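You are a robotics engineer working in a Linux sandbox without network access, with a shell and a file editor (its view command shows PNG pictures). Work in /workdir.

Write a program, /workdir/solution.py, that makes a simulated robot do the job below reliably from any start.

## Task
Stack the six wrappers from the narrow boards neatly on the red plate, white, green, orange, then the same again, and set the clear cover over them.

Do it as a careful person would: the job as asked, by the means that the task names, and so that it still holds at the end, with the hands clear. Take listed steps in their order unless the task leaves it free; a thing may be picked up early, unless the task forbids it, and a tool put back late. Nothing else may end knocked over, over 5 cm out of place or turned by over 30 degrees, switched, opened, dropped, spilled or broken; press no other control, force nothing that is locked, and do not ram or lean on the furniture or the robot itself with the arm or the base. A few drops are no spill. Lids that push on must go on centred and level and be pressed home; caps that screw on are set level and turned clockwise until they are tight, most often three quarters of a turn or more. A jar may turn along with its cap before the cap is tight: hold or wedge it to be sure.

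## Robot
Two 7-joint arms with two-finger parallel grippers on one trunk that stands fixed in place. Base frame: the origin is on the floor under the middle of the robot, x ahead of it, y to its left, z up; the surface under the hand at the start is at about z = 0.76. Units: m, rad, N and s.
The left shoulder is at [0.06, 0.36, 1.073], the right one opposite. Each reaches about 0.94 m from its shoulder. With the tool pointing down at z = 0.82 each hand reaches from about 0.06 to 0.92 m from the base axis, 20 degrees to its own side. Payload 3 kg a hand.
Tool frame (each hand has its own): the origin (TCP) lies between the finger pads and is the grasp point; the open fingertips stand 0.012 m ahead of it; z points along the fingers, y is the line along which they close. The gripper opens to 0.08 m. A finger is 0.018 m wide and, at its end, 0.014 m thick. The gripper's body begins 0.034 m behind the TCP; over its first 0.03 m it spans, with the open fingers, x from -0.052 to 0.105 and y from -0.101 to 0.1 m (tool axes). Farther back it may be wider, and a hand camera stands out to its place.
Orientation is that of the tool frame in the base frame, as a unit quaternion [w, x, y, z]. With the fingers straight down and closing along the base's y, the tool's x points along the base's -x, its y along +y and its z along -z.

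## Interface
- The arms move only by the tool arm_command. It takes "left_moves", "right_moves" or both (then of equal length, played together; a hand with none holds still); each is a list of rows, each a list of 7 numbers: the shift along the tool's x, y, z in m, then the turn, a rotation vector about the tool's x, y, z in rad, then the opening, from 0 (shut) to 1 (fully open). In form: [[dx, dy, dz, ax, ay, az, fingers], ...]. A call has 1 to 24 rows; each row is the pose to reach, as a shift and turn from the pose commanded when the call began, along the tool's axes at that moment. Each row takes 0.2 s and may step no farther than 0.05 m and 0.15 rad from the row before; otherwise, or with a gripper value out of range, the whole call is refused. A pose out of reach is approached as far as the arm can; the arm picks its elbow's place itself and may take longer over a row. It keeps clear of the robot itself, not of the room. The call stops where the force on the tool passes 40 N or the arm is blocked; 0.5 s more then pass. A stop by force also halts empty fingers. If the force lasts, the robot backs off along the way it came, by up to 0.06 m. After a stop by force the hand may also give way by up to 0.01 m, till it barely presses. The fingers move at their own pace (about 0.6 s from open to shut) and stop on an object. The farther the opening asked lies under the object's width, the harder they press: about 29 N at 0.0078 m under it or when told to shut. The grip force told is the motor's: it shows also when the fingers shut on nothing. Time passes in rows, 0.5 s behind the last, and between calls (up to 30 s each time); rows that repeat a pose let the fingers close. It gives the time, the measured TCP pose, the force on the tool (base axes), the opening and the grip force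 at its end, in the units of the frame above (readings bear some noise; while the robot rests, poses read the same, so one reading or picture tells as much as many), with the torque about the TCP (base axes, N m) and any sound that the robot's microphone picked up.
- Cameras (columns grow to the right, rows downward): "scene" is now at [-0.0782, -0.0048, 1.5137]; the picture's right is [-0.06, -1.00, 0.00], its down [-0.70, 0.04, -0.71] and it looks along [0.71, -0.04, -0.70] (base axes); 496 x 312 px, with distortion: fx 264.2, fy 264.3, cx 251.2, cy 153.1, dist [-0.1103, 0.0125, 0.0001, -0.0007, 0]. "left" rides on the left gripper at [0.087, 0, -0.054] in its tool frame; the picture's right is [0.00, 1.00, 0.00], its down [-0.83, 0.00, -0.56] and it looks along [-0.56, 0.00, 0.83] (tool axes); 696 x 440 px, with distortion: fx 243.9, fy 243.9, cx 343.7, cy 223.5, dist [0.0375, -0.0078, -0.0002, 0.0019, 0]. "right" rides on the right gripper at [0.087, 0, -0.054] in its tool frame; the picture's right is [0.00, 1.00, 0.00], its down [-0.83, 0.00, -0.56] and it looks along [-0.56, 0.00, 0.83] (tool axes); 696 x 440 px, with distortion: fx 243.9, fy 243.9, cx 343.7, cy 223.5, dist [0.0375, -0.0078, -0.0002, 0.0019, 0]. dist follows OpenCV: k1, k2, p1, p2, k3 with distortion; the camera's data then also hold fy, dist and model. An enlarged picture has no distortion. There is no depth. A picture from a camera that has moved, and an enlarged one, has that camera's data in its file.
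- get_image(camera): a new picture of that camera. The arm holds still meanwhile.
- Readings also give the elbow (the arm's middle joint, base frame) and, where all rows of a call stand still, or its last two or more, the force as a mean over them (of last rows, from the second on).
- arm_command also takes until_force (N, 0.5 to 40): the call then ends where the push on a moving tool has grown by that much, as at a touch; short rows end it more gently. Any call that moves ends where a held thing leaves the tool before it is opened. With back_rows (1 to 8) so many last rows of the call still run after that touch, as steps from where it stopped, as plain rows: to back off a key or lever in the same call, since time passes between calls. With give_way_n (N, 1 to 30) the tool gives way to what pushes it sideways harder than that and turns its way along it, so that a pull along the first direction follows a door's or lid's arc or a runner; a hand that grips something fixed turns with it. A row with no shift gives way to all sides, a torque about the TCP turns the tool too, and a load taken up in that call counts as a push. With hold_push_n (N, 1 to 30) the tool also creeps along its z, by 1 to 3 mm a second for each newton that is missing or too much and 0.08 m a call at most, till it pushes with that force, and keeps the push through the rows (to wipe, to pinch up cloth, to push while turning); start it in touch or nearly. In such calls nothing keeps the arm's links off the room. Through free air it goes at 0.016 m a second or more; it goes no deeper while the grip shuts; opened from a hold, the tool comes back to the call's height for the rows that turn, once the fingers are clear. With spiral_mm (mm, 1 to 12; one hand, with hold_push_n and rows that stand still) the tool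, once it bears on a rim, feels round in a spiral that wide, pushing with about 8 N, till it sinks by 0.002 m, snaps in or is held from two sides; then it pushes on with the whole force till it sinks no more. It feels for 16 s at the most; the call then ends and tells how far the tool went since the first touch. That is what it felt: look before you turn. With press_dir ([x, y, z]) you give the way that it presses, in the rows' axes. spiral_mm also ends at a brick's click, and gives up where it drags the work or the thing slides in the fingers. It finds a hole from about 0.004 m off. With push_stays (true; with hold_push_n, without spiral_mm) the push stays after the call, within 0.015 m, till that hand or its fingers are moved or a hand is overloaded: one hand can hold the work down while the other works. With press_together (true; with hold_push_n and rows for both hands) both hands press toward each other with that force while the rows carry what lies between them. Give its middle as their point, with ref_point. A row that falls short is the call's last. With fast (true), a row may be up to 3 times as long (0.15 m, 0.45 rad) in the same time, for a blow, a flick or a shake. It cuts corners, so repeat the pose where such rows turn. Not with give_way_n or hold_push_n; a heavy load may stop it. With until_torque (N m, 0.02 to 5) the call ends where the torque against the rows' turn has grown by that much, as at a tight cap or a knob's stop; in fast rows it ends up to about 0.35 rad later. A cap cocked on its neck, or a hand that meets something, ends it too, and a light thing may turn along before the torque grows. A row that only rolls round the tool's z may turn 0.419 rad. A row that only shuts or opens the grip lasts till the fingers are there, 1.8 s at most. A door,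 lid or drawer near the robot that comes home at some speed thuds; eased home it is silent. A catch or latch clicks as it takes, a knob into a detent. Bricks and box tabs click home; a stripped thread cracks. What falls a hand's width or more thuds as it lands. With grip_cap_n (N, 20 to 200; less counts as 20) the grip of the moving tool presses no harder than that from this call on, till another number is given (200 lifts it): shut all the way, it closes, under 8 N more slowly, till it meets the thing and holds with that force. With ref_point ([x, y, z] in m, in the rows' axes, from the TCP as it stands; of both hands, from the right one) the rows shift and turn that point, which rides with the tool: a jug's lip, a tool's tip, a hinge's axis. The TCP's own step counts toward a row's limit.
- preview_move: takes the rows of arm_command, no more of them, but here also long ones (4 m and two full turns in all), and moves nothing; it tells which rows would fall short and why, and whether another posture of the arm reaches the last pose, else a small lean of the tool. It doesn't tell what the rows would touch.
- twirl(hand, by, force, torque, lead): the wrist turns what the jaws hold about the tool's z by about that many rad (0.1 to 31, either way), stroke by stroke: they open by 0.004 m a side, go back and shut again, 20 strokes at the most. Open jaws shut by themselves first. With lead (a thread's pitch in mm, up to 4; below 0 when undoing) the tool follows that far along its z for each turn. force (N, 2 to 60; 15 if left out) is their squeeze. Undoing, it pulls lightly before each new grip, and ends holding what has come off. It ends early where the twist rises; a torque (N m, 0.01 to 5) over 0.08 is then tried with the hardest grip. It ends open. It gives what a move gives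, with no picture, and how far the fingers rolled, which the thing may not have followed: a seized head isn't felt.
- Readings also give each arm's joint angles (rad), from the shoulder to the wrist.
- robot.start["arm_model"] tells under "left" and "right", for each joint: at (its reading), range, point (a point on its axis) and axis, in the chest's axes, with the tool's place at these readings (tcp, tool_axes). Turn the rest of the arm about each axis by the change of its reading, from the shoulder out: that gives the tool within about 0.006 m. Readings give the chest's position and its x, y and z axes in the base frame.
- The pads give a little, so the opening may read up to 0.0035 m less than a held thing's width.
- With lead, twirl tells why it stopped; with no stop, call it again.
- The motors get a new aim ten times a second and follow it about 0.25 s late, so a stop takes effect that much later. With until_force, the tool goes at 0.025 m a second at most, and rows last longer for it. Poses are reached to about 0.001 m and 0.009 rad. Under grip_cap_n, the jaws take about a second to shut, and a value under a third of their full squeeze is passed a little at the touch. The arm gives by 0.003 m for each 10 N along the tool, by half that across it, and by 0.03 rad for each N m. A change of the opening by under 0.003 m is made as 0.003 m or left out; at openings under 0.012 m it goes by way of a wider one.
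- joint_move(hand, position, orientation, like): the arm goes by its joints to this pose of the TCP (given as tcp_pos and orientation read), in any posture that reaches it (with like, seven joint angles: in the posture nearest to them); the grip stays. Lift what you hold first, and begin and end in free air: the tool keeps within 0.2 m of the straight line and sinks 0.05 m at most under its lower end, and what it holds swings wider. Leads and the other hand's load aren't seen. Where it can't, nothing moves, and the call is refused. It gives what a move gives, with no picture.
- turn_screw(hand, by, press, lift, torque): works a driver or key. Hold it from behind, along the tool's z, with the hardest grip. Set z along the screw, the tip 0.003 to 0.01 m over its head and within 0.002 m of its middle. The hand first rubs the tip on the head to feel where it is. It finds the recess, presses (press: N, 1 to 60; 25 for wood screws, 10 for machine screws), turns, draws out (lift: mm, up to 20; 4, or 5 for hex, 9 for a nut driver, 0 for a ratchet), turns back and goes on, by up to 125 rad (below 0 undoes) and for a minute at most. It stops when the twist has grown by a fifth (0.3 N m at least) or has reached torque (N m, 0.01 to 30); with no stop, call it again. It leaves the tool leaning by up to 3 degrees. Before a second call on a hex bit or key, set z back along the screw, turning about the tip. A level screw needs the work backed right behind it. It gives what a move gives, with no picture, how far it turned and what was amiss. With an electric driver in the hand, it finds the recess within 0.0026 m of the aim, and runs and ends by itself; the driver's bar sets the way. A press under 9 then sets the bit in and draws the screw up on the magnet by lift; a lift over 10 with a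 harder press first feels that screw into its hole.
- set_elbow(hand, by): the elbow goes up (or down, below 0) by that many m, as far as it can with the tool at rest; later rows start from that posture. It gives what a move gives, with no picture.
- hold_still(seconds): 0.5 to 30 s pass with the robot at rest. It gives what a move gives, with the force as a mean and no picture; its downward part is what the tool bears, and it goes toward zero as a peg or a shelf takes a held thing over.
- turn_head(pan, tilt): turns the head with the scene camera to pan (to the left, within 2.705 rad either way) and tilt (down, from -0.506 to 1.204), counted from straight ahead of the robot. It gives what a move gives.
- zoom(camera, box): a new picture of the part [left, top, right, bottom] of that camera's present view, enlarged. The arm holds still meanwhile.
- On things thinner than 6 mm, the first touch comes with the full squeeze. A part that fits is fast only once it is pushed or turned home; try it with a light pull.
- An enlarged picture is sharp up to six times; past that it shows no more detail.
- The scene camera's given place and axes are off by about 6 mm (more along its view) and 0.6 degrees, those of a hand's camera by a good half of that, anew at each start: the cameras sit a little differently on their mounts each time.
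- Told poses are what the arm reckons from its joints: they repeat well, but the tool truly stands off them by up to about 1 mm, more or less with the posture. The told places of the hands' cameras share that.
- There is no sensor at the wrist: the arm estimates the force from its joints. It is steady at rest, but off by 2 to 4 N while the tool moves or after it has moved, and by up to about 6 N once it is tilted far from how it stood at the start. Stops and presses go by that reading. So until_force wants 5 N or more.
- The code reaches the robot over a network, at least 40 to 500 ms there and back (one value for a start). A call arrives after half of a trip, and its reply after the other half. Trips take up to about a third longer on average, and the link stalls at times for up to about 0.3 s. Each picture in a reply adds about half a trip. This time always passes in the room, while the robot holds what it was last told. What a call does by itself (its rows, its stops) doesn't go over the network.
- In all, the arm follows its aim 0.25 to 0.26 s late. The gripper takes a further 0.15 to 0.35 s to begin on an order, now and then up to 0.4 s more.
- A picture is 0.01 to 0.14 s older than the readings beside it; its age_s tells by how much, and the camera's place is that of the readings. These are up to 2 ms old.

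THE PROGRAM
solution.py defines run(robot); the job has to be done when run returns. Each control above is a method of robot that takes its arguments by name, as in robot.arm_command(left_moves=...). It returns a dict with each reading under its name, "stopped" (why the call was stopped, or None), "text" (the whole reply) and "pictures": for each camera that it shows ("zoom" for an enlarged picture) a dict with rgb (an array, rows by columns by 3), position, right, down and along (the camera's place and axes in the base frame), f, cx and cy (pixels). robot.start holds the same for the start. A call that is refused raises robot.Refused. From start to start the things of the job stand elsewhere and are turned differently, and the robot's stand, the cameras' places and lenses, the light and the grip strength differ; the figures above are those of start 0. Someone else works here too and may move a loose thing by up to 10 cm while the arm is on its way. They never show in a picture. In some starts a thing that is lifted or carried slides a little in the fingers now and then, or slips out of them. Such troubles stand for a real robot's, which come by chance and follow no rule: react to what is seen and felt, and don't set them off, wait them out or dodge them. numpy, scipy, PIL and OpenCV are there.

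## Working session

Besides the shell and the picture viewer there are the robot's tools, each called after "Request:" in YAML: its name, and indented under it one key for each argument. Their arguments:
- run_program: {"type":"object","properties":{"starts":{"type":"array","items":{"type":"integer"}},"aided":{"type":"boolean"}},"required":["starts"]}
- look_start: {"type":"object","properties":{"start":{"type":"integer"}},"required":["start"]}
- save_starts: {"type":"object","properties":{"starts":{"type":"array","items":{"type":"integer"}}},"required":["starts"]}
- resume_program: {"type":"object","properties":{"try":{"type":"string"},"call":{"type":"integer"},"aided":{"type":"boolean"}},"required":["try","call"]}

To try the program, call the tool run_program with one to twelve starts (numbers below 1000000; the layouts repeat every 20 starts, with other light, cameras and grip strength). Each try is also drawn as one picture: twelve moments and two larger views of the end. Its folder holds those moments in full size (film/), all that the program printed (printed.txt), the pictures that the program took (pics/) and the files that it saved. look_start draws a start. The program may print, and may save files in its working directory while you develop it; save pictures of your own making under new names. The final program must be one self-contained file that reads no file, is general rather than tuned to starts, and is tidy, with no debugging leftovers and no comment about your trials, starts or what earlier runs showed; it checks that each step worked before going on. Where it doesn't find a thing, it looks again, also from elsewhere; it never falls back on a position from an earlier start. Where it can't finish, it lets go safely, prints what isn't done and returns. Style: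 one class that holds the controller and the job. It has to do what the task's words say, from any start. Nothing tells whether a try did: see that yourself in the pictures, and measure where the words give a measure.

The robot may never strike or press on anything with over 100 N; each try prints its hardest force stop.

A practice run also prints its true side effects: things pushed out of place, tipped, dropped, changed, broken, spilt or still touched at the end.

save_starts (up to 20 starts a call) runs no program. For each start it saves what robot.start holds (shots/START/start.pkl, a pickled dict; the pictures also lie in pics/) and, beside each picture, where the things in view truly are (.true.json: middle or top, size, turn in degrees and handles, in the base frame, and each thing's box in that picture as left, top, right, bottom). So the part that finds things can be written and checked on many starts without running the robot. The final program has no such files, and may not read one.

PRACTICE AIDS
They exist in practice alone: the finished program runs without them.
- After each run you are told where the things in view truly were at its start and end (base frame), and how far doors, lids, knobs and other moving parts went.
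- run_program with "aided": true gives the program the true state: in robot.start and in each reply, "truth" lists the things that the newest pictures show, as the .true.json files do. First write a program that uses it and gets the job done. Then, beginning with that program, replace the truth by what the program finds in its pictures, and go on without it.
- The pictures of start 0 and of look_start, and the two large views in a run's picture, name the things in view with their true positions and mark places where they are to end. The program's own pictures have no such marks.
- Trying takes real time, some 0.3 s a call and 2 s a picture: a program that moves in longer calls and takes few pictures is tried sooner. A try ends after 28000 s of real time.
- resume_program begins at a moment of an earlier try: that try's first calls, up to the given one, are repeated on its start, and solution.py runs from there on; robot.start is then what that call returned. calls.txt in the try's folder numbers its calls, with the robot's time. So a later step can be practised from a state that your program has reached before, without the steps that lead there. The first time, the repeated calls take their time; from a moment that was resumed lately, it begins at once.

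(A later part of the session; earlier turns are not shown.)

Request:
run_program:
  starts: [22,23,25,26,27,28,29,31,32,33,35,38]
  aided: true

```text
start 22: the program ran to its end; ended at 292 s after 171 calls; force stops 0; side effects: none; picture: runs/022_start22/film.png
truly, at the start (base frame, m): white wrapper middle [0.501, -0.021, 0.78], its own corners [[0.533, -0.046, 0.781], [0.526, 0.01, 0.781], [0.47, 0.003, 0.78], [0.476, -0.054, 0.78]], 100% lying open; white wrapper middle [0.536, -0.736, 0.78], its own corners [[0.568, -0.761, 0.781], [0.56, -0.705, 0.781], [0.504, -0.712, 0.78], [0.512, -0.768, 0.78]], 100% lying open; green wrapper middle [0.514, -0.126, 0.78], its own corners [[0.546, -0.151, 0.781], [0.538, -0.095, 0.781], [0.481, -0.1, 0.78], [0.489, -0.157, 0.78]], 100% lying open; green wrapper middle [0.521, -0.632, 0.78], its own corners [[0.553, -0.656, 0.781], [0.546, -0.6, 0.781], [0.49, -0.609, 0.78], [0.496, -0.665, 0.78]], 100% lying open; orange wrapper middle [0.489, 0.083, 0.78], its own corners [[0.52, 0.058, 0.781], [0.514, 0.115, 0.781], [0.458, 0.107, 0.78], [0.464, 0.051, 0.78]], 100% lying open; orange wrapper middle [0.507, -0.528, 0.78], its own corners [[0.539, -0.552, 0.781], [0.531, -0.497, 0.781], [0.474, -0.504, 0.78], [0.483, -0.56, 0.78]], 100% lying open; clear cover middle [0.698, -0.091, 0.788], turned 174.0 degrees; red plate middle [0.618, -0.292, 0.77], turned 178.0 degrees; narrow board middle [0.514, -0.02, 0.77], turned -83.0 degrees; dumpling middle [0.856, -0.283, 0.772]
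truly, at the end (base frame, m): white wrapper middle [0.617, -0.292, 0.769], its own corners [[0.649, -0.317, 0.769], [0.642, -0.261, 0.769], [0.586, -0.268, 0.769], [0.592, -0.324, 0.769]], 100% lying open; green wrapper middle [0.616, -0.292, 0.77], its own corners [[0.646, -0.319, 0.77], [0.641, -0.263, 0.77], [0.585, -0.264, 0.77], [0.589, -0.321, 0.77]], 100% lying open; green wrapper middle [0.616, -0.293, 0.774], its own corners [[0.647, -0.318, 0.774], [0.641, -0.262, 0.774], [0.586, -0.269, 0.774], [0.59, -0.326, 0.774]], 100% lying open; orange wrapper middle [0.616, -0.293, 0.776], its own corners [[0.646, -0.32, 0.776], [0.643, -0.263, 0.776], [0.587, -0.268, 0.776], [0.589, -0.324, 0.776]], 100% lying open; orange wrapper middle [0.615, -0.292, 0.772], its own corners [[0.646, -0.318, 0.771], [0.64, -0.262, 0.771], [0.584, -0.266, 0.771], [0.59, -0.323, 0.771]], 100% lying open; clear cover middle [0.617, -0.291, 0.797], turned 155.0 degrees; red plate middle [0.618, -0.291, 0.77], turned 178.0 degrees; narrow board middle [0.534, -0.63, 0.77], turned -82.0 degrees; dumpling middle [0.891, -0.558, 0.774]; finished dumpling wrapper middle [0.875, -0.635, 0.761], its own corners [[0.905, -0.664, 0.761], [0.903, -0.607, 0.761], [0.845, -0.605, 0.761], [0.847, -0.663, 0.761]], 100% lying open; dumpling middle [0.879, -0.489, 0.773]; dumpling middle [0.879, -0.422, 0.774]; dumpling middle [0.926, -0.553, 0.775]; dumpling middle [0.915, -0.482, 0.774]; finished dumpling wrapper middle [0.917, -0.655, 0.761], its own corners [[0.944, -0.685, 0.761], [0.944, -0.622, 0.761], [0.886, -0.63, 0.762], [0.886, -0.683, 0.761]], 100% lying open; dumpling middle [0.872, -0.352, 0.774]
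truly, parts that move: second roller swivel turns from 0 (shut) to 360 (open) degrees: 0 at the start, 0 to 0 on the way, 0 at the end

start 23: the program ran to its end; ended at 309 s after 164 calls; force stops 0; side effects: none; picture: runs/022_start23/film.png
truly, at the start (base frame, m): white wrapper middle [0.644, 0.205, 0.78], its own corners [[0.662, 0.169, 0.781], [0.679, 0.223, 0.781], [0.626, 0.24, 0.78], [0.607, 0.186, 0.78]], 100% lying open; white wrapper middle [0.702, -0.533, 0.78], its own corners [[0.727, -0.564, 0.781], [0.732, -0.508, 0.781], [0.676, -0.502, 0.78], [0.671, -0.558, 0.78]], 100% lying open; green wrapper middle [0.612, 0.105, 0.78], its own corners [[0.63, 0.069, 0.781], [0.646, 0.123, 0.781], [0.593, 0.141, 0.78], [0.576, 0.087, 0.78]], 100% lying open; green wrapper middle [0.712, -0.428, 0.78], its own corners [[0.737, -0.459, 0.781], [0.743, -0.403, 0.781], [0.687, -0.398, 0.78], [0.68, -0.455, 0.78]], 100% lying open; orange wrapper middle [0.676, 0.305, 0.78], its own corners [[0.694, 0.269, 0.781], [0.712, 0.323, 0.781], [0.658, 0.339, 0.78], [0.64, 0.286, 0.78]], 100% lying open; orange wrapper middle [0.722, -0.324, 0.78], its own corners [[0.747, -0.355, 0.781], [0.752, -0.299, 0.781], [0.696, -0.292, 0.78], [0.691, -0.349, 0.78]], 100% lying open; clear cover middle [0.855, 0.2, 0.788], turned 113.0 degrees; red plate middle [0.671, -0.101, 0.77], turned 79.0 degrees; narrow board middle [0.725, -0.43, 0.77], turned -96.0 degrees; narrow board middle [0.656, 0.201, 0.77], turned -108.0 degrees
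truly, at the end (base frame, m): white wrapper middle [0.678, -0.1, 0.773], its own corners [[0.715, -0.116, 0.773], [0.693, -0.064, 0.773], [0.641, -0.084, 0.773], [0.662, -0.137, 0.773]], 100% lying open; green wrapper middle [0.675, -0.102, 0.774], its own corners [[0.68, -0.142, 0.774], [0.713, -0.097, 0.774], [0.67, -0.061, 0.774], [0.636, -0.107, 0.774]], 100% lying open; orange wrapper middle [0.677, -0.105, 0.776], its own corners [[0.682, -0.145, 0.776], [0.717, -0.1, 0.776], [0.672, -0.067, 0.776], [0.637, -0.11, 0.776]], 100% lying open; orange wrapper middle [0.673, -0.102, 0.771], its own corners [[0.709, -0.119, 0.771], [0.69, -0.067, 0.771], [0.636, -0.085, 0.772], [0.656, -0.138, 0.772]], 100% lying open; clear cover middle [0.676, -0.103, 0.797], turned 88.0 degrees; red plate middle [0.671, -0.101, 0.77], turned 79.0 degrees; narrow board middle [0.725, -0.43, 0.77], turned -96.0 degrees
truly, parts that move: second roller swivel turns from 0 (shut) to 360 (open) degrees: 0 at the start, 0 to 0 on the way, 0 at the end

start 25: the program ran to its end; ended at 327 s after 174 calls; force stops 0; side effects: none; picture: runs/022_start25/film.png
truly, at the start (base frame, m): white wrapper middle [0.571, 0.134, 0.78], its own corners [[0.597, 0.104, 0.781], [0.6, 0.16, 0.781], [0.544, 0.163, 0.78], [0.54, 0.106, 0.78]], 100% lying open; white wrapper middle [0.664, -0.566, 0.78], its own corners [[0.688, -0.599, 0.781], [0.696, -0.543, 0.781], [0.641, -0.534, 0.78], [0.632, -0.589, 0.78]], 100% lying open; green wrapper middle [0.565, 0.029, 0.78], its own corners [[0.592, -0.001, 0.781], [0.594, 0.055, 0.781], [0.537, 0.06, 0.78], [0.535, 0.002, 0.78]], 100% lying open; green wrapper middle [0.682, -0.463, 0.78], its own corners [[0.704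, -0.495, 0.781], [0.715, -0.439, 0.781], [0.659, -0.431, 0.78], [0.648, -0.487, 0.78]], 100% lying open; orange wrapper middle [0.576, 0.238, 0.78], its own corners [[0.603, 0.209, 0.781], [0.606, 0.265, 0.781], [0.55, 0.267, 0.78], [0.546, 0.211, 0.78]], 100% lying open; orange wrapper middle [0.699, -0.359, 0.78], its own corners [[0.722, -0.392, 0.781], [0.731, -0.336, 0.781], [0.676, -0.326, 0.78], [0.667, -0.382, 0.78]], 100% lying open; clear cover middle [0.874, 0.144, 0.788], turned -164.0 degrees; red plate middle [0.602, -0.156, 0.77], turned -99.0 degrees; narrow board middle [0.583, 0.133, 0.77], turned -93.0 degrees; narrow board middle [0.695, -0.465, 0.77], turned -100.0 degrees
truly, at the end (base frame, m): white wrapper middle [0.6, -0.155, 0.769], its own corners [[0.603, -0.195, 0.769], [0.64, -0.153, 0.769], [0.597, -0.116, 0.769], [0.559, -0.158, 0.769]], 100% lying open; white wrapper middle [0.599, -0.155, 0.773], its own corners [[0.635, -0.173, 0.773], [0.616, -0.119, 0.773], [0.563, -0.137, 0.773], [0.581, -0.19, 0.773]], 100% lying open; green wrapper middle [0.598, -0.157, 0.774], its own corners [[0.633, -0.174, 0.774], [0.616, -0.12, 0.774], [0.563, -0.139, 0.774], [0.58, -0.194, 0.774]], 100% lying open; orange wrapper middle [0.598, -0.156, 0.776], its own corners [[0.634, -0.173, 0.776], [0.615, -0.12, 0.776], [0.561, -0.138, 0.776], [0.581, -0.192, 0.776]], 100% lying open; clear cover middle [0.598, -0.153, 0.797], turned 169.0 degrees; red plate middle [0.602, -0.156, 0.77], turned -99.0 degrees; narrow board middle [0.695, -0.465, 0.77], turned -100.0 degrees; filling paddle middle [0.909, -0.736, 0.851], turned 96.0 degrees; finished dumpling wrapper middle [0.926, -0.484, 0.761], its own corners [[0.955, -0.514, 0.761], [0.953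, -0.457, 0.761], [0.895, -0.454, 0.761], [0.897, -0.513, 0.761]], 100% lying open
truly, parts that move: second roller swivel turns from 0 (shut) to 360 (open) degrees: 0 at the start, 0 to 0 on the way, 0 at the end

start 26: the program ran to its end; ended at 294 s after 160 calls; force stops 0; side effects: none; picture: runs/022_start26/film.png
truly, at the start (base frame, m): white wrapper middle [0.632, 0.089, 0.78], its own corners [[0.657, 0.058, 0.781], [0.663, 0.114, 0.781], [0.607, 0.12, 0.78], [0.601, 0.063, 0.78]], 100% lying open; white wrapper middle [0.642, -0.625, 0.78], its own corners [[0.663, -0.66, 0.781], [0.675, -0.604, 0.781], [0.621, -0.591, 0.78], [0.608, -0.646, 0.78]], 100% lying open; green wrapper middle [0.621, -0.015, 0.78], its own corners [[0.647, -0.047, 0.781], [0.651, 0.009, 0.781], [0.595, 0.017, 0.78], [0.591, -0.04, 0.78]], 100% lying open; green wrapper middle [0.665, -0.523, 0.78], its own corners [[0.686, -0.556, 0.781], [0.699, -0.501, 0.781], [0.645, -0.49, 0.78], [0.63, -0.545, 0.78]], 100% lying open; orange wrapper middle [0.643, 0.193, 0.78], its own corners [[0.668, 0.162, 0.781], [0.675, 0.219, 0.781], [0.619, 0.224, 0.78], [0.612, 0.168, 0.78]], 100% lying open; orange wrapper middle [0.689, -0.42, 0.78], its own corners [[0.71, -0.454, 0.781], [0.722, -0.4, 0.781], [0.667, -0.386, 0.78], [0.655, -0.442, 0.78]], 100% lying open; clear cover middle [0.894, 0.096, 0.788], turned -113.0 degrees; red plate middle [0.655, -0.194, 0.77], turned -90.0 degrees; narrow board middle [0.645, 0.088, 0.77], turned -96.0 degrees; narrow board middle [0.678, -0.526, 0.77], turned -103.0 degrees
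truly, at the end (base frame, m): white wrapper middle [0.659, -0.197, 0.773], its own corners [[0.693, -0.218, 0.773], [0.681, -0.163, 0.773], [0.626, -0.175, 0.773], [0.637, -0.231, 0.773]], 100% lying open; green wrapper middle [0.655, -0.199, 0.774], its own corners [[0.689, -0.22, 0.774], [0.675, -0.166, 0.774], [0.62, -0.177, 0.774], [0.634, -0.232, 0.774]], 100% lying open; green wrapper middle [0.654, -0.197, 0.77], its own corners [[0.688, -0.217, 0.77], [0.675, -0.163, 0.77], [0.621, -0.177, 0.77], [0.633, -0.233, 0.77]], 100% lying open; orange wrapper middle [0.658, -0.196, 0.776], its own corners [[0.684, -0.227, 0.776], [0.688, -0.17, 0.776], [0.633, -0.167, 0.776], [0.627, -0.223, 0.776]], 100% lying open; clear cover middle [0.658, -0.196, 0.797], turned -139.0 degrees; red plate middle [0.655, -0.194, 0.77], turned -90.0 degrees; narrow board middle [0.678, -0.526, 0.77], turned -103.0 degrees

start 27: the program ran to its end; ended at 339 s after 172 calls; force stops 0; side effects: none; picture: runs/022_start27/film.png
truly, at the start (base frame, m): white wrapper middle [0.544, 0.128, 0.78], its own corners [[0.57, 0.098, 0.781], [0.575, 0.154, 0.781], [0.519, 0.159, 0.78], [0.513, 0.102, 0.78]], 100% lying open; white wrapper middle [0.586, -0.572, 0.78], its own corners [[0.613, -0.602, 0.781], [0.615, -0.546, 0.781], [0.559, -0.543, 0.78], [0.556, -0.599, 0.78]], 100% lying open; green wrapper middle [0.535, 0.024, 0.78], its own corners [[0.561, -0.007, 0.781], [0.565, 0.049, 0.781], [0.509, 0.055, 0.78], [0.505, -0.002, 0.78]], 100% lying open; green wrapper middle [0.591, -0.467, 0.78], its own corners [[0.617, -0.496, 0.781], [0.621, -0.44, 0.781], [0.565, -0.438, 0.78], [0.56, -0.495, 0.78]], 100% lying open; orange wrapper middle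 [0.554, 0.233, 0.78], its own corners [[0.579, 0.202, 0.781], [0.584, 0.259, 0.781], [0.529, 0.263, 0.78], [0.522, 0.207, 0.78]], 100% lying open; orange wrapper middle [0.597, -0.362, 0.78], its own corners [[0.624, -0.392, 0.781], [0.626, -0.336, 0.781], [0.57, -0.332, 0.78], [0.567, -0.389, 0.78]], 100% lying open; clear cover middle [0.779, 0.116, 0.788], turned 141.0 degrees; red plate middle [0.563, -0.165, 0.77], turned -88.0 degrees; narrow board middle [0.557, 0.127, 0.77], turned -95.0 degrees; narrow board middle [0.604, -0.468, 0.77], turned -93.0 degrees; dumpling middle [0.856, -0.133, 0.772]; dumpling middle [0.872, -0.201, 0.774]; dumpling middle [0.892, -0.123, 0.772]; dumpling middle [0.879, -0.272, 0.774]
truly, at the end (base frame, m): white wrapper middle [0.562, -0.165, 0.769], its own corners [[0.561, -0.204, 0.769], [0.602, -0.166, 0.769], [0.564, -0.125, 0.769], [0.521, -0.163, 0.769]], 100% lying open; white wrapper middle [0.564, -0.169, 0.773], its own corners [[0.6, -0.188, 0.773], [0.582, -0.134, 0.773], [0.529, -0.152, 0.773], [0.546, -0.205, 0.773]], 100% lying open; green wrapper middle [0.563, -0.169, 0.774], its own corners [[0.56, -0.21, 0.774], [0.601, -0.172, 0.774], [0.566, -0.128, 0.774], [0.523, -0.166, 0.774]], 100% lying open; orange wrapper middle [0.563, -0.17, 0.771], its own corners [[0.56, -0.21, 0.771], [0.603, -0.173, 0.771], [0.565, -0.132, 0.771], [0.522, -0.168, 0.772]], 100% lying open; orange wrapper middle [0.563, -0.168, 0.776], its own corners [[0.599, -0.185, 0.776], [0.579, -0.133, 0.776], [0.526, -0.151, 0.776], [0.546, -0.204, 0.776]], 100% lying open; clear cover middle [0.563, -0.167, 0.797], turned 114.0 degrees; red plate middle [0.563, -0.165, 0.77], turned -88.0 degrees; narrow board middle [0.604, -0.468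, 0.77], turned -93.0 degrees; filling paddle middle [0.859, -0.736, 0.851], turned 96.0 degrees; finished dumpling wrapper middle [0.876, -0.484, 0.761], its own corners [[0.905, -0.514, 0.761], [0.903, -0.457, 0.761], [0.845, -0.454, 0.761], [0.847, -0.513, 0.761]], 100% lying open; second roller swivel middle [0.773, -0.875, 0.781], turned to 0.0 degrees (shut 0.0, open 360.0); finished dumpling wrapper middle [0.917, -0.505, 0.761], its own corners [[0.944, -0.534, 0.761], [0.944, -0.472, 0.761], [0.886, -0.479, 0.762], [0.886, -0.533, 0.761]], 100% lying open; dumpling middle [0.891, -0.408, 0.774]
truly, parts that move: second roller swivel turns from 0 (shut) to 360 (open) degrees: 0 at the start, 0 to 0 on the way, 0 at the end

start 28: the program ran to its end; ended at 286 s after 166 calls; force stops 0; side effects: none; picture: runs/022_start28/film.png
truly, at the start (base frame, m): white wrapper middle [0.682, 0.172, 0.78], its own corners [[0.719, 0.157, 0.781], [0.696, 0.209, 0.781], [0.645, 0.186, 0.78], [0.667, 0.134, 0.78]], 100% lying open; white wrapper middle [0.665, -0.574, 0.78], its own corners [[0.691, -0.606, 0.781], [0.695, -0.549, 0.781], [0.64, -0.543, 0.78], [0.634, -0.599, 0.78]], 100% lying open; green wrapper middle [0.724, 0.076, 0.78], its own corners [[0.762, 0.061, 0.781], [0.738, 0.112, 0.781], [0.686, 0.091, 0.78], [0.71, 0.039, 0.78]], 100% lying open; green wrapper middle [0.675, -0.47, 0.78], its own corners [[0.7, -0.5, 0.781], [0.706, -0.444, 0.781], [0.65, -0.439, 0.78], [0.643, -0.496, 0.78]], 100% lying open; orange wrapper middle [0.64, 0.268, 0.78], its own corners [[0.677, 0.253, 0.781], [0.654, 0.305, 0.781], [0.603, 0.282, 0.78], [0.625, 0.23, 0.78]], 100% lying open; orange wrapper middle [0.685, -0.365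, 0.78], its own corners [[0.711, -0.396, 0.781], [0.716, -0.34, 0.781], [0.66, -0.334, 0.78], [0.655, -0.39, 0.78]], 100% lying open; clear cover middle [0.9, 0.215, 0.788], turned 33.0 degrees; red plate middle [0.717, -0.156, 0.77], turned -95.0 degrees; narrow board middle [0.694, 0.177, 0.77], turned -66.0 degrees; narrow board middle [0.688, -0.471, 0.77], turned -96.0 degrees
truly, at the end (base frame, m): white wrapper middle [0.721, -0.153, 0.773], its own corners [[0.756, -0.171, 0.773], [0.739, -0.118, 0.773], [0.686, -0.135, 0.773], [0.702, -0.189, 0.773]], 100% lying open; white wrapper middle [0.716, -0.156, 0.769], its own corners [[0.752, -0.176, 0.769], [0.735, -0.122, 0.769], [0.682, -0.137, 0.769], [0.697, -0.191, 0.769]], 100% lying open; green wrapper middle [0.718, -0.156, 0.774], its own corners [[0.753, -0.175, 0.774], [0.736, -0.122, 0.775], [0.681, -0.136, 0.774], [0.699, -0.19, 0.774]], 100% lying open; orange wrapper middle [0.719, -0.154, 0.776], its own corners [[0.755, -0.172, 0.776], [0.737, -0.118, 0.776], [0.684, -0.138, 0.776], [0.702, -0.191, 0.776]], 100% lying open; orange wrapper middle [0.718, -0.155, 0.772], its own corners [[0.753, -0.175, 0.771], [0.736, -0.121, 0.772], [0.682, -0.136, 0.771], [0.698, -0.19, 0.772]], 100% lying open; clear cover middle [0.718, -0.153, 0.797], turned 6.0 degrees; red plate middle [0.717, -0.156, 0.77], turned -95.0 degrees; narrow board middle [0.688, -0.471, 0.77], turned -96.0 degrees

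start 29: the program ran to its end; ended at 300 s after 178 calls; force stops 0; side effects: none; picture: runs/022_start29/film.png
truly, at the start (base frame, m): white wrapper middle [0.66, 0.189, 0.78], its own corners [[0.673, 0.151, 0.781], [0.698, 0.201, 0.781], [0.648, 0.226, 0.78], [0.621, 0.176, 0.78]], 100% lying open; white wrapper middle [0.64, -0.586, 0.78], its own corners [[0.676, -0.604, 0.781], [0.658, -0.55, 0.781], [0.605, -0.568, 0.78], [0.622, -0.621, 0.78]], 100% lying open; green wrapper middle [0.613, 0.095, 0.78], its own corners [[0.626, 0.057, 0.781], [0.65, 0.107, 0.781], [0.6, 0.134, 0.78], [0.576, 0.083, 0.78]], 100% lying open; green wrapper middle [0.607, -0.486, 0.78], its own corners [[0.642, -0.504, 0.781], [0.625, -0.45, 0.781], [0.572, -0.469, 0.78], [0.588, -0.523, 0.78]], 100% lying open; orange wrapper middle [0.707, 0.283, 0.78], its own corners [[0.72, 0.245, 0.781], [0.745, 0.296, 0.781], [0.695, 0.32, 0.78], [0.669, 0.27, 0.78]], 100% lying open; orange wrapper middle [0.574, -0.387, 0.78], its own corners [[0.609, -0.404, 0.781], [0.591, -0.352, 0.781], [0.537, -0.368, 0.78], [0.556, -0.422, 0.78]], 100% lying open; clear cover middle [0.873, 0.103, 0.788], turned -98.0 degrees; red plate middle [0.628, -0.17, 0.77], turned -90.0 degrees; narrow board middle [0.672, 0.183, 0.77], turned -117.0 degrees; narrow board middle [0.619, -0.482, 0.77], turned -72.0 degrees
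truly, at the end (base frame, m): white wrapper middle [0.632, -0.172, 0.773], its own corners [[0.632, -0.211, 0.773], [0.672, -0.172, 0.773], [0.633, -0.132, 0.773], [0.592, -0.172, 0.773]], 100% lying open; white wrapper middle [0.627, -0.168, 0.769], its own corners [[0.663, -0.187, 0.769], [0.646, -0.133, 0.769], [0.592, -0.15, 0.769], [0.608, -0.203, 0.769]], 100% lying open; green wrapper middle [0.631, -0.167, 0.774], its own corners [[0.666, -0.187, 0.774], [0.65, -0.133, 0.774], [0.595, -0.147, 0.774], [0.611, -0.201, 0.774]], 100% lying open; orange wrapper middle [0.63, -0.171, 0.776], its own corners [[0.63, -0.211, 0.776], [0.67, -0.171, 0.776], [0.63, -0.133, 0.776], [0.589, -0.172, 0.776]], 100% lying open; clear cover middle [0.63, -0.172, 0.797], turned -124.0 degrees; red plate middle [0.628, -0.17, 0.77], turned -90.0 degrees; narrow board middle [0.619, -0.482, 0.77], turned -72.0 degrees; filling paddle middle [0.959, -0.736, 0.851], turned 96.0 degrees

start 31: the program ran to its end; ended at 260 s after 152 calls; force stops 0; side effects: none; picture: runs/022_start31/film.png
truly, at the start (base frame, m): white wrapper middle [0.471, 0.009, 0.78], its own corners [[0.504, -0.014, 0.781], [0.494, 0.042, 0.781], [0.439, 0.031, 0.78], [0.448, -0.025, 0.78]], 100% lying open; white wrapper middle [0.58, -0.694, 0.78], its own corners [[0.613, -0.718, 0.781], [0.603, -0.662, 0.781], [0.548, -0.671, 0.78], [0.557, -0.726, 0.78]], 100% lying open; green wrapper middle [0.491, -0.094, 0.78], its own corners [[0.524, -0.117, 0.781], [0.513, -0.062, 0.781], [0.457, -0.071, 0.78], [0.469, -0.127, 0.78]], 100% lying open; green wrapper middle [0.564, -0.59, 0.78], its own corners [[0.596, -0.613, 0.781], [0.588, -0.558, 0.781], [0.532, -0.567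, 0.78], [0.54, -0.624, 0.78]], 100% lying open; orange wrapper middle [0.452, 0.112, 0.78], its own corners [[0.485, 0.089, 0.781], [0.474, 0.145, 0.781], [0.42, 0.134, 0.78], [0.429, 0.078, 0.78]], 100% lying open; orange wrapper middle [0.548, -0.486, 0.78], its own corners [[0.58, -0.51, 0.781], [0.571, -0.455, 0.781], [0.515, -0.462, 0.78], [0.524, -0.519, 0.78]], 100% lying open; clear cover middle [0.688, -0.029, 0.788], turned 35.0 degrees; red plate middle [0.56, -0.287, 0.77], turned -92.0 degrees; narrow board middle [0.484, 0.011, 0.77], turned -79.0 degrees; narrow board middle [0.577, -0.588, 0.77], turned -81.0 degrees
truly, at the end (base frame, m): white wrapper middle [0.56, -0.286, 0.769], its own corners [[0.592, -0.31, 0.769], [0.583, -0.254, 0.769], [0.528, -0.263, 0.769], [0.535, -0.319, 0.769]], 100% lying open; green wrapper middle [0.557, -0.287, 0.77], its own corners [[0.588, -0.312, 0.77], [0.581, -0.257, 0.77], [0.524, -0.262, 0.77], [0.532, -0.318, 0.77]], 100% lying open; orange wrapper middle [0.561, -0.287, 0.776], its own corners [[0.592, -0.313, 0.776], [0.587, -0.256, 0.776], [0.531, -0.263, 0.776], [0.535, -0.319, 0.776]], 100% lying open; orange wrapper middle [0.561, -0.286, 0.771], its own corners [[0.592, -0.311, 0.771], [0.585, -0.255, 0.771], [0.528, -0.261, 0.771], [0.536, -0.318, 0.772]], 100% lying open; clear cover middle [0.562, -0.285, 0.797], turned 16.0 degrees; red plate middle [0.56, -0.287, 0.77], turned -92.0 degrees; narrow board middle [0.577, -0.588, 0.77], turned -81.0 degrees; dumpling middle [0.891, -0.558, 0.774]; finished dumpling wrapper middle [0.876, -0.634, 0.761], its own corners [[0.905, -0.664, 0.761], [0.903, -0.607, 0.761], [0.846, -0.604, 0.761], [0.847, -0.663, 0.761]], 100% lying open; dumpling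 middle [0.879, -0.489, 0.773]; dumpling middle [0.879, -0.422, 0.774]; dumpling middle [0.927, -0.552, 0.775]; dumpling middle [0.915, -0.482, 0.774]; finished dumpling wrapper middle [0.917, -0.655, 0.761], its own corners [[0.944, -0.684, 0.761], [0.944, -0.622, 0.761], [0.886, -0.629, 0.762], [0.886, -0.683, 0.761]], 100% lying open; dumpling middle [0.872, -0.351, 0.774]; filling paddle middle [0.859, -0.886, 0.851], turned 96.0 degrees
truly, parts that move: second roller swivel turns from 0 (shut) to 360 (open) degrees: 0 at the start, 0 to 0 on the way, 0 at the end

start 32: the program ran to its end; ended at 338 s after 158 calls; force stops 0; side effects: none; picture: runs/022_start32/film.png
truly, at the start (base frame, m): white wrapper middle [0.579, 0.096, 0.78], its own corners [[0.601, 0.064, 0.781], [0.611, 0.119, 0.781], [0.556, 0.129, 0.78], [0.545, 0.073, 0.78]], 100% lying open; white wrapper middle [0.65, -0.595, 0.78], its own corners [[0.678, -0.624, 0.781], [0.678, -0.568, 0.781], [0.622, -0.567, 0.78], [0.621, -0.623, 0.78]], 100% lying open; green wrapper middle [0.56, -0.007, 0.78], its own corners [[0.583, -0.04, 0.781], [0.592, 0.015, 0.781], [0.536, 0.027, 0.78], [0.528, -0.03, 0.78]], 100% lying open; green wrapper middle [0.652, -0.49, 0.78], its own corners [[0.679, -0.518, 0.781], [0.681, -0.462, 0.781], [0.625, -0.462, 0.78], [0.622, -0.519, 0.78]], 100% lying open; orange wrapper middle [0.597, 0.2, 0.78], its own corners [[0.62, 0.167, 0.781], [0.63, 0.223, 0.781], [0.575, 0.232, 0.78], [0.564, 0.176, 0.78]], 100% lying open; orange wrapper middle [0.653, -0.385, 0.78], its own corners [[0.681, -0.414, 0.781], [0.682, -0.358, 0.781], [0.625, -0.356, 0.78], [0.625, -0.413, 0.78]], 100% lying open; clear cover middle [0.881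, 0.123, 0.788], turned 155.0 degrees; red plate middle [0.619, -0.202, 0.77], turned 95.0 degrees; narrow board middle [0.591, 0.094, 0.77], turned -100.0 degrees; dumpling middle [0.906, -0.183, 0.772]; narrow board middle [0.665, -0.49, 0.77], turned -91.0 degrees; dumpling middle [0.922, -0.251, 0.774]
truly, at the end (base frame, m): white wrapper middle [0.62, -0.206, 0.773], its own corners [[0.654, -0.227, 0.773], [0.641, -0.172, 0.773], [0.586, -0.185, 0.773], [0.598, -0.241, 0.773]], 100% lying open; green wrapper middle [0.62, -0.206, 0.774], its own corners [[0.654, -0.227, 0.774], [0.64, -0.173, 0.774], [0.585, -0.184, 0.774], [0.599, -0.239, 0.774]], 100% lying open; green wrapper middle [0.623, -0.204, 0.77], its own corners [[0.656, -0.225, 0.77], [0.644, -0.17, 0.77], [0.589, -0.184, 0.77], [0.601, -0.239, 0.77]], 100% lying open; orange wrapper middle [0.621, -0.205, 0.776], its own corners [[0.655, -0.227, 0.776], [0.643, -0.171, 0.776], [0.588, -0.185, 0.776], [0.599, -0.24, 0.776]], 100% lying open; clear cover middle [0.622, -0.203, 0.797], turned 126.0 degrees; red plate middle [0.619, -0.202, 0.77], turned 95.0 degrees; narrow board middle [0.665, -0.49, 0.77], turned -91.0 degrees; filling paddle middle [0.909, -0.786, 0.851], turned 96.0 degrees; finished dumpling wrapper middle [0.926, -0.534, 0.761], its own corners [[0.955, -0.564, 0.761], [0.953, -0.507, 0.761], [0.895, -0.504, 0.761], [0.897, -0.563, 0.761]], 100% lying open
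truly, parts that move: second roller swivel turns from 0 (shut) to 360 (open) degrees: 0 at the start, 0 to 0 on the way, 0 at the end

start 33: the program ran to its end; ended at 262 s after 154 calls; force stops 0; side effects: none; picture: runs/022_start33/film.png
truly, at the start (base frame, m): white wrapper middle [0.594, 0.014, 0.78], its own corners [[0.618, -0.018, 0.781], [0.626, 0.038, 0.781], [0.571, 0.046, 0.78], [0.561, -0.01, 0.78]], 100% lying open; white wrapper middle [0.69, -0.711, 0.78], its own corners [[0.723, -0.735, 0.781], [0.713, -0.679, 0.781], [0.658, -0.688, 0.78], [0.667, -0.744, 0.78]], 100% lying open; green wrapper middle [0.578, -0.09, 0.78], its own corners [[0.602, -0.122, 0.781], [0.609, -0.067, 0.781], [0.554, -0.057, 0.78], [0.547, -0.113, 0.78]], 100% lying open; green wrapper middle [0.673, -0.608, 0.78], its own corners [[0.705, -0.631, 0.781], [0.696, -0.575, 0.781], [0.641, -0.585, 0.78], [0.649, -0.641, 0.78]], 100% lying open; orange wrapper middle [0.61, 0.118, 0.78], its own corners [[0.634, 0.086, 0.781], [0.642, 0.142, 0.781], [0.587, 0.149, 0.78], [0.577, 0.094, 0.78]], 100% lying open; orange wrapper middle [0.655, -0.504, 0.78], its own corners [[0.688, -0.527, 0.781], [0.678, -0.472, 0.781], [0.622, -0.48, 0.78], [0.632, -0.537, 0.78]], 100% lying open; clear cover middle [0.863, 0.011, 0.788], turned 141.0 degrees; red plate middle [0.648, -0.298, 0.77], turned -84.0 degrees; narrow board middle [0.607, 0.012, 0.77], turned -99.0 degrees; narrow board middle [0.686, -0.606, 0.77], turned -80.0 degrees
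truly, at the end (base frame, m): white wrapper middle [0.647, -0.3, 0.769], its own corners [[0.677, -0.325, 0.769], [0.673, -0.269, 0.769], [0.617, -0.274, 0.769], [0.621, -0.331, 0.769]], 100% lying open; green wrapper middle [0.65, -0.299, 0.77], its own corners [[0.68, -0.326, 0.77], [0.675, -0.271, 0.77], [0.619, -0.272, 0.77], [0.623, -0.329, 0.77]], 100% lying open; green wrapper middle [0.646, -0.3, 0.774], its own corners [[0.676, -0.325, 0.774], [0.672, -0.269, 0.774], [0.617, -0.275, 0.774], [0.62, -0.332, 0.774]], 100% lying open; orange wrapper middle [0.649, -0.3, 0.776], its own corners [[0.679, -0.326, 0.776], [0.675, -0.27, 0.776], [0.62, -0.275, 0.776], [0.623, -0.331, 0.776]], 100% lying open; orange wrapper middle [0.647, -0.3, 0.772], its own corners [[0.677, -0.327, 0.771], [0.673, -0.271, 0.771], [0.617, -0.273, 0.771], [0.621, -0.33, 0.771]], 100% lying open; clear cover middle [0.651, -0.298, 0.797], turned 122.0 degrees; red plate middle [0.648, -0.298, 0.77], turned -84.0 degrees; narrow board middle [0.686, -0.606, 0.77], turned -80.0 degrees
truly, parts that move: second roller swivel turns from 0 (shut) to 360 (open) degrees: 0 at the start, 0 to 0 on the way, 0 at the end

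start 35: the program ran to its end; ended at 284 s after 170 calls; force stops 0; side effects: none; picture: runs/022_start35/film.png
truly, at the start (base frame, m): white wrapper middle [0.565, 0.133, 0.78], its own corners [[0.592, 0.104, 0.781], [0.595, 0.16, 0.781], [0.539, 0.163, 0.78], [0.535, 0.106, 0.78]], 100% lying open; white wrapper middle [0.672, -0.598, 0.78], its own corners [[0.7, -0.627, 0.781], [0.7, -0.57, 0.781], [0.644, -0.569, 0.78], [0.643, -0.625, 0.78]], 100% lying open; green wrapper middle [0.56, 0.029, 0.78], its own corners [[0.587, -0.002, 0.781], [0.588, 0.054, 0.781], [0.532, 0.059, 0.78], [0.53, 0.002, 0.78]], 100% lying open; green wrapper middle [0.673, -0.493, 0.78], its own corners [[0.701, -0.521, 0.781], [0.702, -0.465, 0.781], [0.646, -0.465, 0.78], [0.644, -0.521, 0.78]], 100% lying open; orange wrapper middle [0.571, 0.238, 0.78], its own corners [[0.597, 0.209, 0.781], [0.601, 0.265, 0.781], [0.545, 0.267, 0.78], [0.541, 0.211, 0.78]], 100% lying open; orange wrapper middle [0.675, -0.388, 0.78], its own corners [[0.703, -0.416, 0.781], [0.703, -0.36, 0.781], [0.647, -0.358, 0.78], [0.646, -0.415, 0.78]], 100% lying open; clear cover middle [0.75, 0.038, 0.788], turned 29.0 degrees; red plate middle [0.624, -0.197, 0.77], turned -99.0 degrees; narrow board middle [0.578, 0.133, 0.77], turned -93.0 degrees; narrow board middle [0.686, -0.493, 0.77], turned -91.0 degrees; dumpling middle [0.922, -0.251, 0.774]; dumpling middle [0.906, -0.183, 0.772]; dumpling middle [0.929, -0.322, 0.774]
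truly, at the end (base frame, m): white wrapper middle [0.632, -0.196, 0.773], its own corners [[0.666, -0.216, 0.773], [0.652, -0.162, 0.773], [0.598, -0.176, 0.773], [0.611, -0.231, 0.773]], 100% lying open; green wrapper middle [0.628, -0.197, 0.774], its own corners [[0.662, -0.219, 0.774], [0.649, -0.165, 0.775], [0.593, -0.175, 0.774], [0.606, -0.23, 0.774]], 100% lying open; green wrapper middle [0.627, -0.199, 0.77], its own corners [[0.66, -0.219, 0.77], [0.647, -0.164, 0.77], [0.593, -0.179, 0.77], [0.605, -0.234, 0.77]], 100% lying open; orange wrapper middle [0.631, -0.196, 0.776], its own corners [[0.661, -0.222, 0.776], [0.657, -0.165, 0.776], [0.602, -0.17, 0.776], [0.604, -0.226, 0.776]], 100% lying open; orange wrapper middle [0.629, -0.197, 0.772], its own corners [[0.664, -0.218, 0.771], [0.649, -0.164, 0.771], [0.594, -0.176, 0.772], [0.609, -0.232, 0.772]], 100% lying open; clear cover middle [0.629, -0.194, 0.797], turned 10.0 degrees; red plate middle [0.625, -0.197, 0.77], turned -99.0 degrees; narrow board middle [0.686, -0.493, 0.77], turned -91.0 degrees; filling paddle middle [0.909, -0.786, 0.851], turned 96.0 degrees; finished dumpling wrapper middle [0.926, -0.534, 0.761], its own corners [[0.955, -0.564, 0.761], [0.953, -0.507, 0.761], [0.895, -0.504, 0.761], [0.897, -0.563, 0.761]], 100% lying open

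start 38: the program ran to its end; ended at 315 s after 180 calls; force stops 0; side effects: none; picture: runs/022_start38/film.png
truly, at the start (base frame, m): white wrapper middle [0.599, 0.172, 0.78], its own corners [[0.626, 0.143, 0.781], [0.628, 0.199, 0.781], [0.572, 0.201, 0.78], [0.569, 0.144, 0.78]], 100% lying open; white wrapper middle [0.577, -0.496, 0.78], its own corners [[0.595, -0.533, 0.781], [0.613, -0.479, 0.781], [0.56, -0.461, 0.78], [0.541, -0.514, 0.78]], 100% lying open; green wrapper middle [0.595, 0.067, 0.78], its own corners [[0.623, 0.037, 0.781], [0.623, 0.093, 0.781], [0.567, 0.097, 0.78], [0.566, 0.04, 0.78]], 100% lying open; green wrapper middle [0.612, -0.398, 0.78], its own corners [[0.629, -0.433, 0.781], [0.649, -0.38, 0.781], [0.596, -0.362, 0.78], [0.575, -0.415, 0.78]], 100% lying open; orange wrapper middle [0.603, 0.277, 0.78], its own corners [[0.63, 0.248, 0.781], [0.632, 0.304, 0.781], [0.576, 0.305, 0.78], [0.573, 0.249, 0.78]], 100% lying open; orange wrapper middle [0.648, -0.299, 0.78], its own corners [[0.665, -0.335, 0.781], [0.683, -0.282, 0.781], [0.63, -0.262, 0.78], [0.612, -0.316, 0.78]], 100% lying open; clear cover middle [0.747, 0.17, 0.788], turned 164.0 degrees; red plate middle [0.629, -0.1, 0.77], turned -92.0 degrees; narrow board middle [0.612, 0.172, 0.77], turned -92.0 degrees; narrow board middle [0.625, -0.402, 0.77], turned -110.0 degrees; dumpling middle [0.922, -0.151, 0.774]; dumpling middle [0.906, -0.083, 0.772]; dumpling middle [0.929, -0.222, 0.774]; dumpling middle [0.929, -0.289, 0.773]; dumpling middle [0.956, -0.143, 0.774]; dumpling middle [0.942, -0.073, 0.772]
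truly, at the end (base frame, m): white wrapper middle [0.63, -0.103, 0.773], its own corners [[0.634, -0.142, 0.773], [0.669, -0.099, 0.773], [0.626, -0.063, 0.773], [0.589, -0.106, 0.773]], 100% lying open; green wrapper middle [0.629, -0.101, 0.774], its own corners [[0.632, -0.141, 0.774], [0.667, -0.098, 0.774], [0.626, -0.059, 0.774], [0.589, -0.103, 0.774]], 100% lying open; green wrapper middle [0.629, -0.101, 0.77], its own corners [[0.666, -0.115, 0.77], [0.643, -0.063, 0.77], [0.592, -0.087, 0.77], [0.614, -0.14, 0.77]], 100% lying open; orange wrapper middle [0.627, -0.1, 0.772], its own corners [[0.631, -0.14, 0.771], [0.667, -0.097, 0.771], [0.624, -0.062, 0.772], [0.587, -0.104, 0.771]], 100% lying open; orange wrapper middle [0.632, -0.099, 0.776], its own corners [[0.669, -0.113, 0.776], [0.646, -0.062, 0.776], [0.594, -0.085, 0.776], [0.618, -0.136, 0.776]], 100% lying open; clear cover middle [0.631, -0.1, 0.797], turned 147.0 degrees; red plate middle [0.629, -0.1, 0.77], turned -92.0 degrees; narrow board middle [0.625, -0.402, 0.77], turned -110.0 degrees; filling paddle middle [0.909, -0.686, 0.851], turned 96.0 degrees
truly, parts that move: second roller swivel turns from 0 (shut) to 360 (open) degrees: 0 at the start, 0 to 0 on the way, 0 at the end
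```

```bash
cd /workdir && python dev/summ.py '022_*'
```

```text
022_start22 | wR (-1,-1) =-1,-2 | gR (-3,-3) (-1,-0) =-1,0 | oR (1,0) =-1,-1 | wR (2,-2) =1,-2 | gR (-0,-2) =0,-2 | oR (1,-1) =-0,-2
    w[-1 0] g[-2 0] o[-3 0] w[-2 -1] g[-2 -1] o[-2 -1]  24:survey6 148:knob 
      [149   261] MOVED clear cover [744. -25. 788.] by 80.4
      
      [150   263] MOVED clear cover [751. -15. 788.] by 12.2
      150:knob 152:knob 154:knob 163:touch 166:knob 168:knob DONE 292s
022_start23 | wL (-1,1) =-1,1 | gR (-3,-2) =0,-2 | oR (-2,-2) =-1,-2 | wR gap1.9>1.5 (3,-2) =5,-2 | gL (-1,-2) =0,0 | oL (3,-2) =3,-1
    w[1 1] g[2 0] o[2 -1] w[7 1] g[4 -1] o[6 -4]  13:survey6 
      [ 93   172] MOVED white wrapper [ 708. -533.  781.] by 6.1
      140:knob 142:knob 151:touch 159:knob 161:knob DONE 309s
022_start25 | wL (-3,-0) =-3,0 | gL (-2,-2) =-2,0 | oL (-1,-1) =-1,-1 | wR (0,-3) =0,-3 | gR (-2,-2) =-1,-2 | oR (0,-0) =-1,-1
    w[-2 1] g[-5 2] o[-5 1] w[-3 1] g[-4 -1] o[-4 0]  13:survey6 140:knob 142:knob 
      [147   276] MOVED clear cover [770.  28. 788.] by 155.8
      
      [147   279]    STOP arm_command stopped in row 8 (left hand): the held thing left the tool; the commanded pose is now the measured one
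      
      [147   279]    move short left [141.6 154.1   0.5 264.6  91.  169.9   0. ] [0.29, 0.84, 0.1, 1.62, -1.05, -0.04, -2.25]
      150:knob 152:knob 161:touch 169:knob 171:knob DONE 327s
022_start26 | wR (1,-3) =1,-2 | gR (-3,-2) =-2,-3 | oR (2,-2) =2,-3 | wR (-5,-1) (2,-1) =3,-1 | gR (-2,-2) =-3,-2 | oR (3,-0) =2,0
    w[1 1] g[-1 -3] o[3 -3] w[4 -3] g[0 -5] o[3 -2]  13:survey6 136:knob 138:knob 147:touch 155:knob 157:knob DONE 294s
022_start27 | wL (-3,1) =-2,1 | gR (-1,-2) =-1,-3 | oL (1,0) =2,-1 | wR (2,-2) =2,-1 | gL (-4,-2) (-1,-1) =1,-0 | oR (0,1) =-1,0
    w[-1 0] g[-2 -3] o[0 -5] w[1 -4] g[0 -4] o[0 -3]  13:survey6 148:knob 150:knob 159:touch 167:knob 169:knob DONE 339s
022_start28 | wR (-1,-3) =-0,-1 | gR (-6,-2) (-1,-0) =2,0 | oR (-1,-2) =0,-1 | wR (-5,-1) (0,-2) =3,-1 | gR (-1,-2) =-1,-1 | oR (2,-1) =1,-1
    w[-1 0] g[3 2] o[0 1] w[4 3] g[1 0] o[2 2]  13:survey6 142:knob 144:knob 153:touch 161:knob 163:knob DONE 286s
022_start29 | wR (2,-2) =1,-1 | gR (-5,-1) (1,-1) =1,-0 | oR (4,-1) =4,-1 | wL (-5,-1) gap1.9>1.5 (-1,-0) =4,-0 | gR (-3,-4) (1,-1) =1,0 | oL (-3,-2) =1,-1
    w[-1 2] g[2 2] o[4 3] w[4 -2] g[3 3] o[2 -1]  13:survey6 154:knob 156:knob 165:touch 173:knob 175:knob DONE 300s
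022_start31 | wR (-2,-0) =-1,-0 | gR (-3,-2) =-2,-2 | oR (2,-2) =3,-1 | wR (2,-2) =2,-1 | gR (-5,-1) (1,-1) =2,-1 | oR (1,-1) =0,-2
    w[0 1] g[-3 0] o[1 1] w[1 0] g[2 0] o[1 0]  13:survey6 133:knob 135:knob 144:touch 147:knob 149:knob DONE 260s
022_start32 | wR (1,-2) =0,-2 | gR (-5,-0) (1,-0) =1,-1 | oR (2,-0) =0,-1 | wR (-2,-1) =-3,-2 | gR (-1,-1) =-2,-2 | oR (2,-0) =1,-1
    w[1 -2] g[4 -2] o[3 -2] w[1 -4] g[1 -4] o[2 -3]  13:survey6 134:knob 136:knob 145:touch 153:knob 155:knob DONE 338s
022_start33 | wR (-1,-2) =-1,-1 | gR (-5,-3) (0,-2) =2,-0 | oR (-1,-2) =-0,-2 | wR (2,-1) =0,-1 | gR (-3,1) =-2,0 | oR (1,-0) =1,-2
    w[-1 -2] g[2 -1] o[-1 -2] w[1 -2] g[-2 -2] o[1 -2]  13:survey6 135:knob 137:knob 
      [146   250]    TEXT right hand out of reach, approached as far as the arm can: row 7 (row 7: joint 6 at its end (1 is at the shoulder); short by 0.004 m and 0.0 rad)
      
      [146   250]    move short right [ 0.6  0.4  9.9  0.8 -6.   2.   0. ] [0.13, 0.61, -0.03, 2.38, -0.03, -0.57, -3.1]
      149:knob 151:knob DONE 262s
022_start35 | wR (-1,-2) =1,-2 | gR (-3,-3) =-0,-2 | oR (-5,-2) (1,-1) =3,-1 | wR (-8,-1) (1,-1) =4,-0 | gR (-2,-3) =-1,-1 | oR (2,0) =3,0
    w[2 0] g[3 -2] o[5 0] w[8 1] g[4 0] o[7 1]  13:survey6 137:knob 139:knob 146:knob 148:knob 157:touch 165:knob 167:knob DONE 284s
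022_start38 | wR (1,-2) =1,-2 | gR (-3,-1) =-2,-1 | oL (-3,-0) =-2,-1 | wL (2,-1) =2,-1 | gL (-4,-2) (-1,-1) =-0,0 | oR (2,-1) =3,-2
    w[2 1] g[0 -1] o[-2 0] w[1 -3] g[0 -1] o[3 1]  20:survey6 154:knob 
      [155   273] MOVED clear cover [769.  94. 788.] by 79.1
      156:knob 
      [157   274] MOVED clear cover [772.  85. 788.] by 9.5
      158:knob 167:touch 175:knob 177:knob DONE 315s
```

```bash
cd /workdir && sed -n '/^\[13[3-9]/,$p' runs/022_start35/log.txt | cut -c1-170 | head -14; sed -n 139,147p runs/022_start35/calls.txt; grep -h -A1 "as much as was asked" runs/02[12]_*/log.txt | grep "move short" | cut -c14-150
```

```text
[135   233]    swing r [0.71, 0.02, 0.98] 2.9s [-0.5, 1.0, 1.2, 1.7, -1.7, 0.6, -2.2]
[137   235] knob spot err [-3. -3. 28.] measured err [ 0.4 -0.5 32.2] [750.4  37.5 820.2]
[139   237] knob spot err [-3. -3. 28.] measured err [ 0.9 -0.1 29.9] [750.9  37.9 817.9]
[141   241]    swing r [0.58, -0.58, 1.02] 3.0s [-1.7, 1.0, 1.6, 2.0, -1.0, 1.4, -1.0]
[144   247]    swing l [0.73, 0.05, 0.98] 2.7s [-0.5, 0.9, 1.1, 1.8, -1.6, 0.5, -2.1]
[146   249] knob spot err [-1.1 -4.1 28. ] measured err [ 1.9 -0.8 31. ] [751.9  37.2 819. ]
[148   250] knob spot err [-2.1 -2.8 28. ] measured err [ 1.9 -0.5 29.8] [751.9  37.5 817.8]
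[154   259] cover over [ 625.7 -196.1  779. ] True
[157   263]    STOP arm_command stopped in row 9 (left hand): the force on the tool changed by as much as was asked; the commanded pose now lies on the row's line, as far
[157   263]    move short left [-0.2 -0.2  8.6  0.5  3.4  2.8  0. ] [0.04, 1.28, 0.93, 1.42, -1.87, 0.46, -2.09]
[160   270]    swing l [0.58, 0.58, 1.02] 3.5s [-1.7, 1.0, 1.6, 2.0, -1.0, 1.4, -1.0]
[163   275]    swing r [0.6, -0.2, 0.98] 2.1s [-1.3, 0.9, 1.5, 2.4, -1.9, 0.6, -1.9]
[165   277] knob spot err [-4.1 -1.7 19. ] measured err [ 0.4 -0.7 23.5] [ 629.4 -194.7  820.5]
[167   278] knob spot err [-3.6 -4.7 19. ] measured err [ 0.4 -0.8 24.2] [ 629.4 -194.8  821.2]
139 236.8 s get_image
140 238.4 s arm_command
141 241.4 s joint_move
142 243.1 s arm_command
143 243.9 s arm_command
144 246.6 s joint_move
145 248.7 s arm_command
146 248.8 s get_image
147 250.3 s arm_command
  move short left [-1.1 -0.8  9.6 -4.4  6.6  8.3  0. ] [-0.14, 1.16, 0.92, 1.63, -2.01, 0.45, -1.9]
  move short left [-0.8 -0.8  8.2 -4.7 -1.6 -3.3  0. ] [-0.05, 1.16, 0.99, 1.78, -2.13, 0.49, -1.82]
  move short left [-0.4 -0.6  9.9 -1.1  2.8 -5.9  0. ] [-0.23, 1.29, 1.15, 1.95, -2.26, 0.66, -1.86]
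  move short left [ 1.3  0.4  5.9  1.1 -1.8 -3.1  0. ] [0.31, 1.6, 1.03, 0.68, -1.46, 0.52, -2.7]
  move short left [-0.4 -0.1  8.5  2.5 -0.2 -2.1  0. ] [-0.1, 1.23, 1.05, 1.79, -2.15, 0.55, -1.87]
  move short left [-0.2 -0.4 11.4 -5.5  2.   1.2  0. ] [-0.19, 1.1, 1.03, 1.95, -2.22, 0.53, -1.72]
  move short left [-0.3 -0.5  7.   2.1  3.3  4.1  0. ] [-0.14, 1.18, 1.06, 1.9, -2.21, 0.56, -1.78]
  move short left [-0.  -0.1 10.6  4.5 -2.   2.1  0. ] [-0.19, 1.28, 1.08, 1.72, -2.11, 0.58, -1.95]
  move short right [-0.2 -0.2 10.4  1.5 -1.5  0.5  0. ] [-1.06, 0.87, 1.03, 2.27, -2.44, 0.49, -1.38]
  move short left [-0.1 -0.2  8.9  2.5  1.1  2.   0. ] [-0.14, 1.23, 0.94, 1.53, -1.95, 0.46, -2.0]
  move short left [-0.   0.   8.8  0.1  0.6  0.3  0. ] [0.93, 0.9, -0.38, 1.66, -1.1, -0.31, -1.92]
  move short left [-0.  -0.5  7.1 -0.7 -2.9  1.2  0. ] [0.42, 1.08, 0.33, 1.33, -1.24, 0.11, -2.22]
  move short left [-0.  -0.4  8.   0.8 -1.   0.7  0. ] [-0.09, 1.18, 0.97, 1.7, -2.07, 0.48, -1.87]
  move short left [ 0.1 -0.2 11.4  3.5  4.5 -1.2  0. ] [0.36, 1.12, 0.32, 1.26, -1.1, 0.12, -2.35]
  move short left [ 0.5  0.2  4.8 -4.2  0.2 -7.3  0. ] [0.46, 0.98, 0.21, 1.45, -1.52, 0.01, -1.87]
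  move short right [ 0.6 -0.6  9.3 -2.2  1.   3.6  0. ] [-1.11, 0.76, 1.06, 2.42, -2.57, 0.5, -1.2]
  move short left [ 0.3 -0.2  7.  -0.6  2.8  1.6  0. ] [0.5, 1.01, 0.23, 1.41, -1.36, 0.04, -2.04]
  move short left [-0.2 -0.2  8.6  0.5  3.4  2.8  0. ] [0.04, 1.28, 0.93, 1.42, -1.87, 0.46, -2.09]
  move short left [ 0.2 -0.7  7.3 -1.5 -2.5  0.6  0. ] [-0.24, 1.23, 1.02, 1.7, -2.09, 0.52, -1.91]
```

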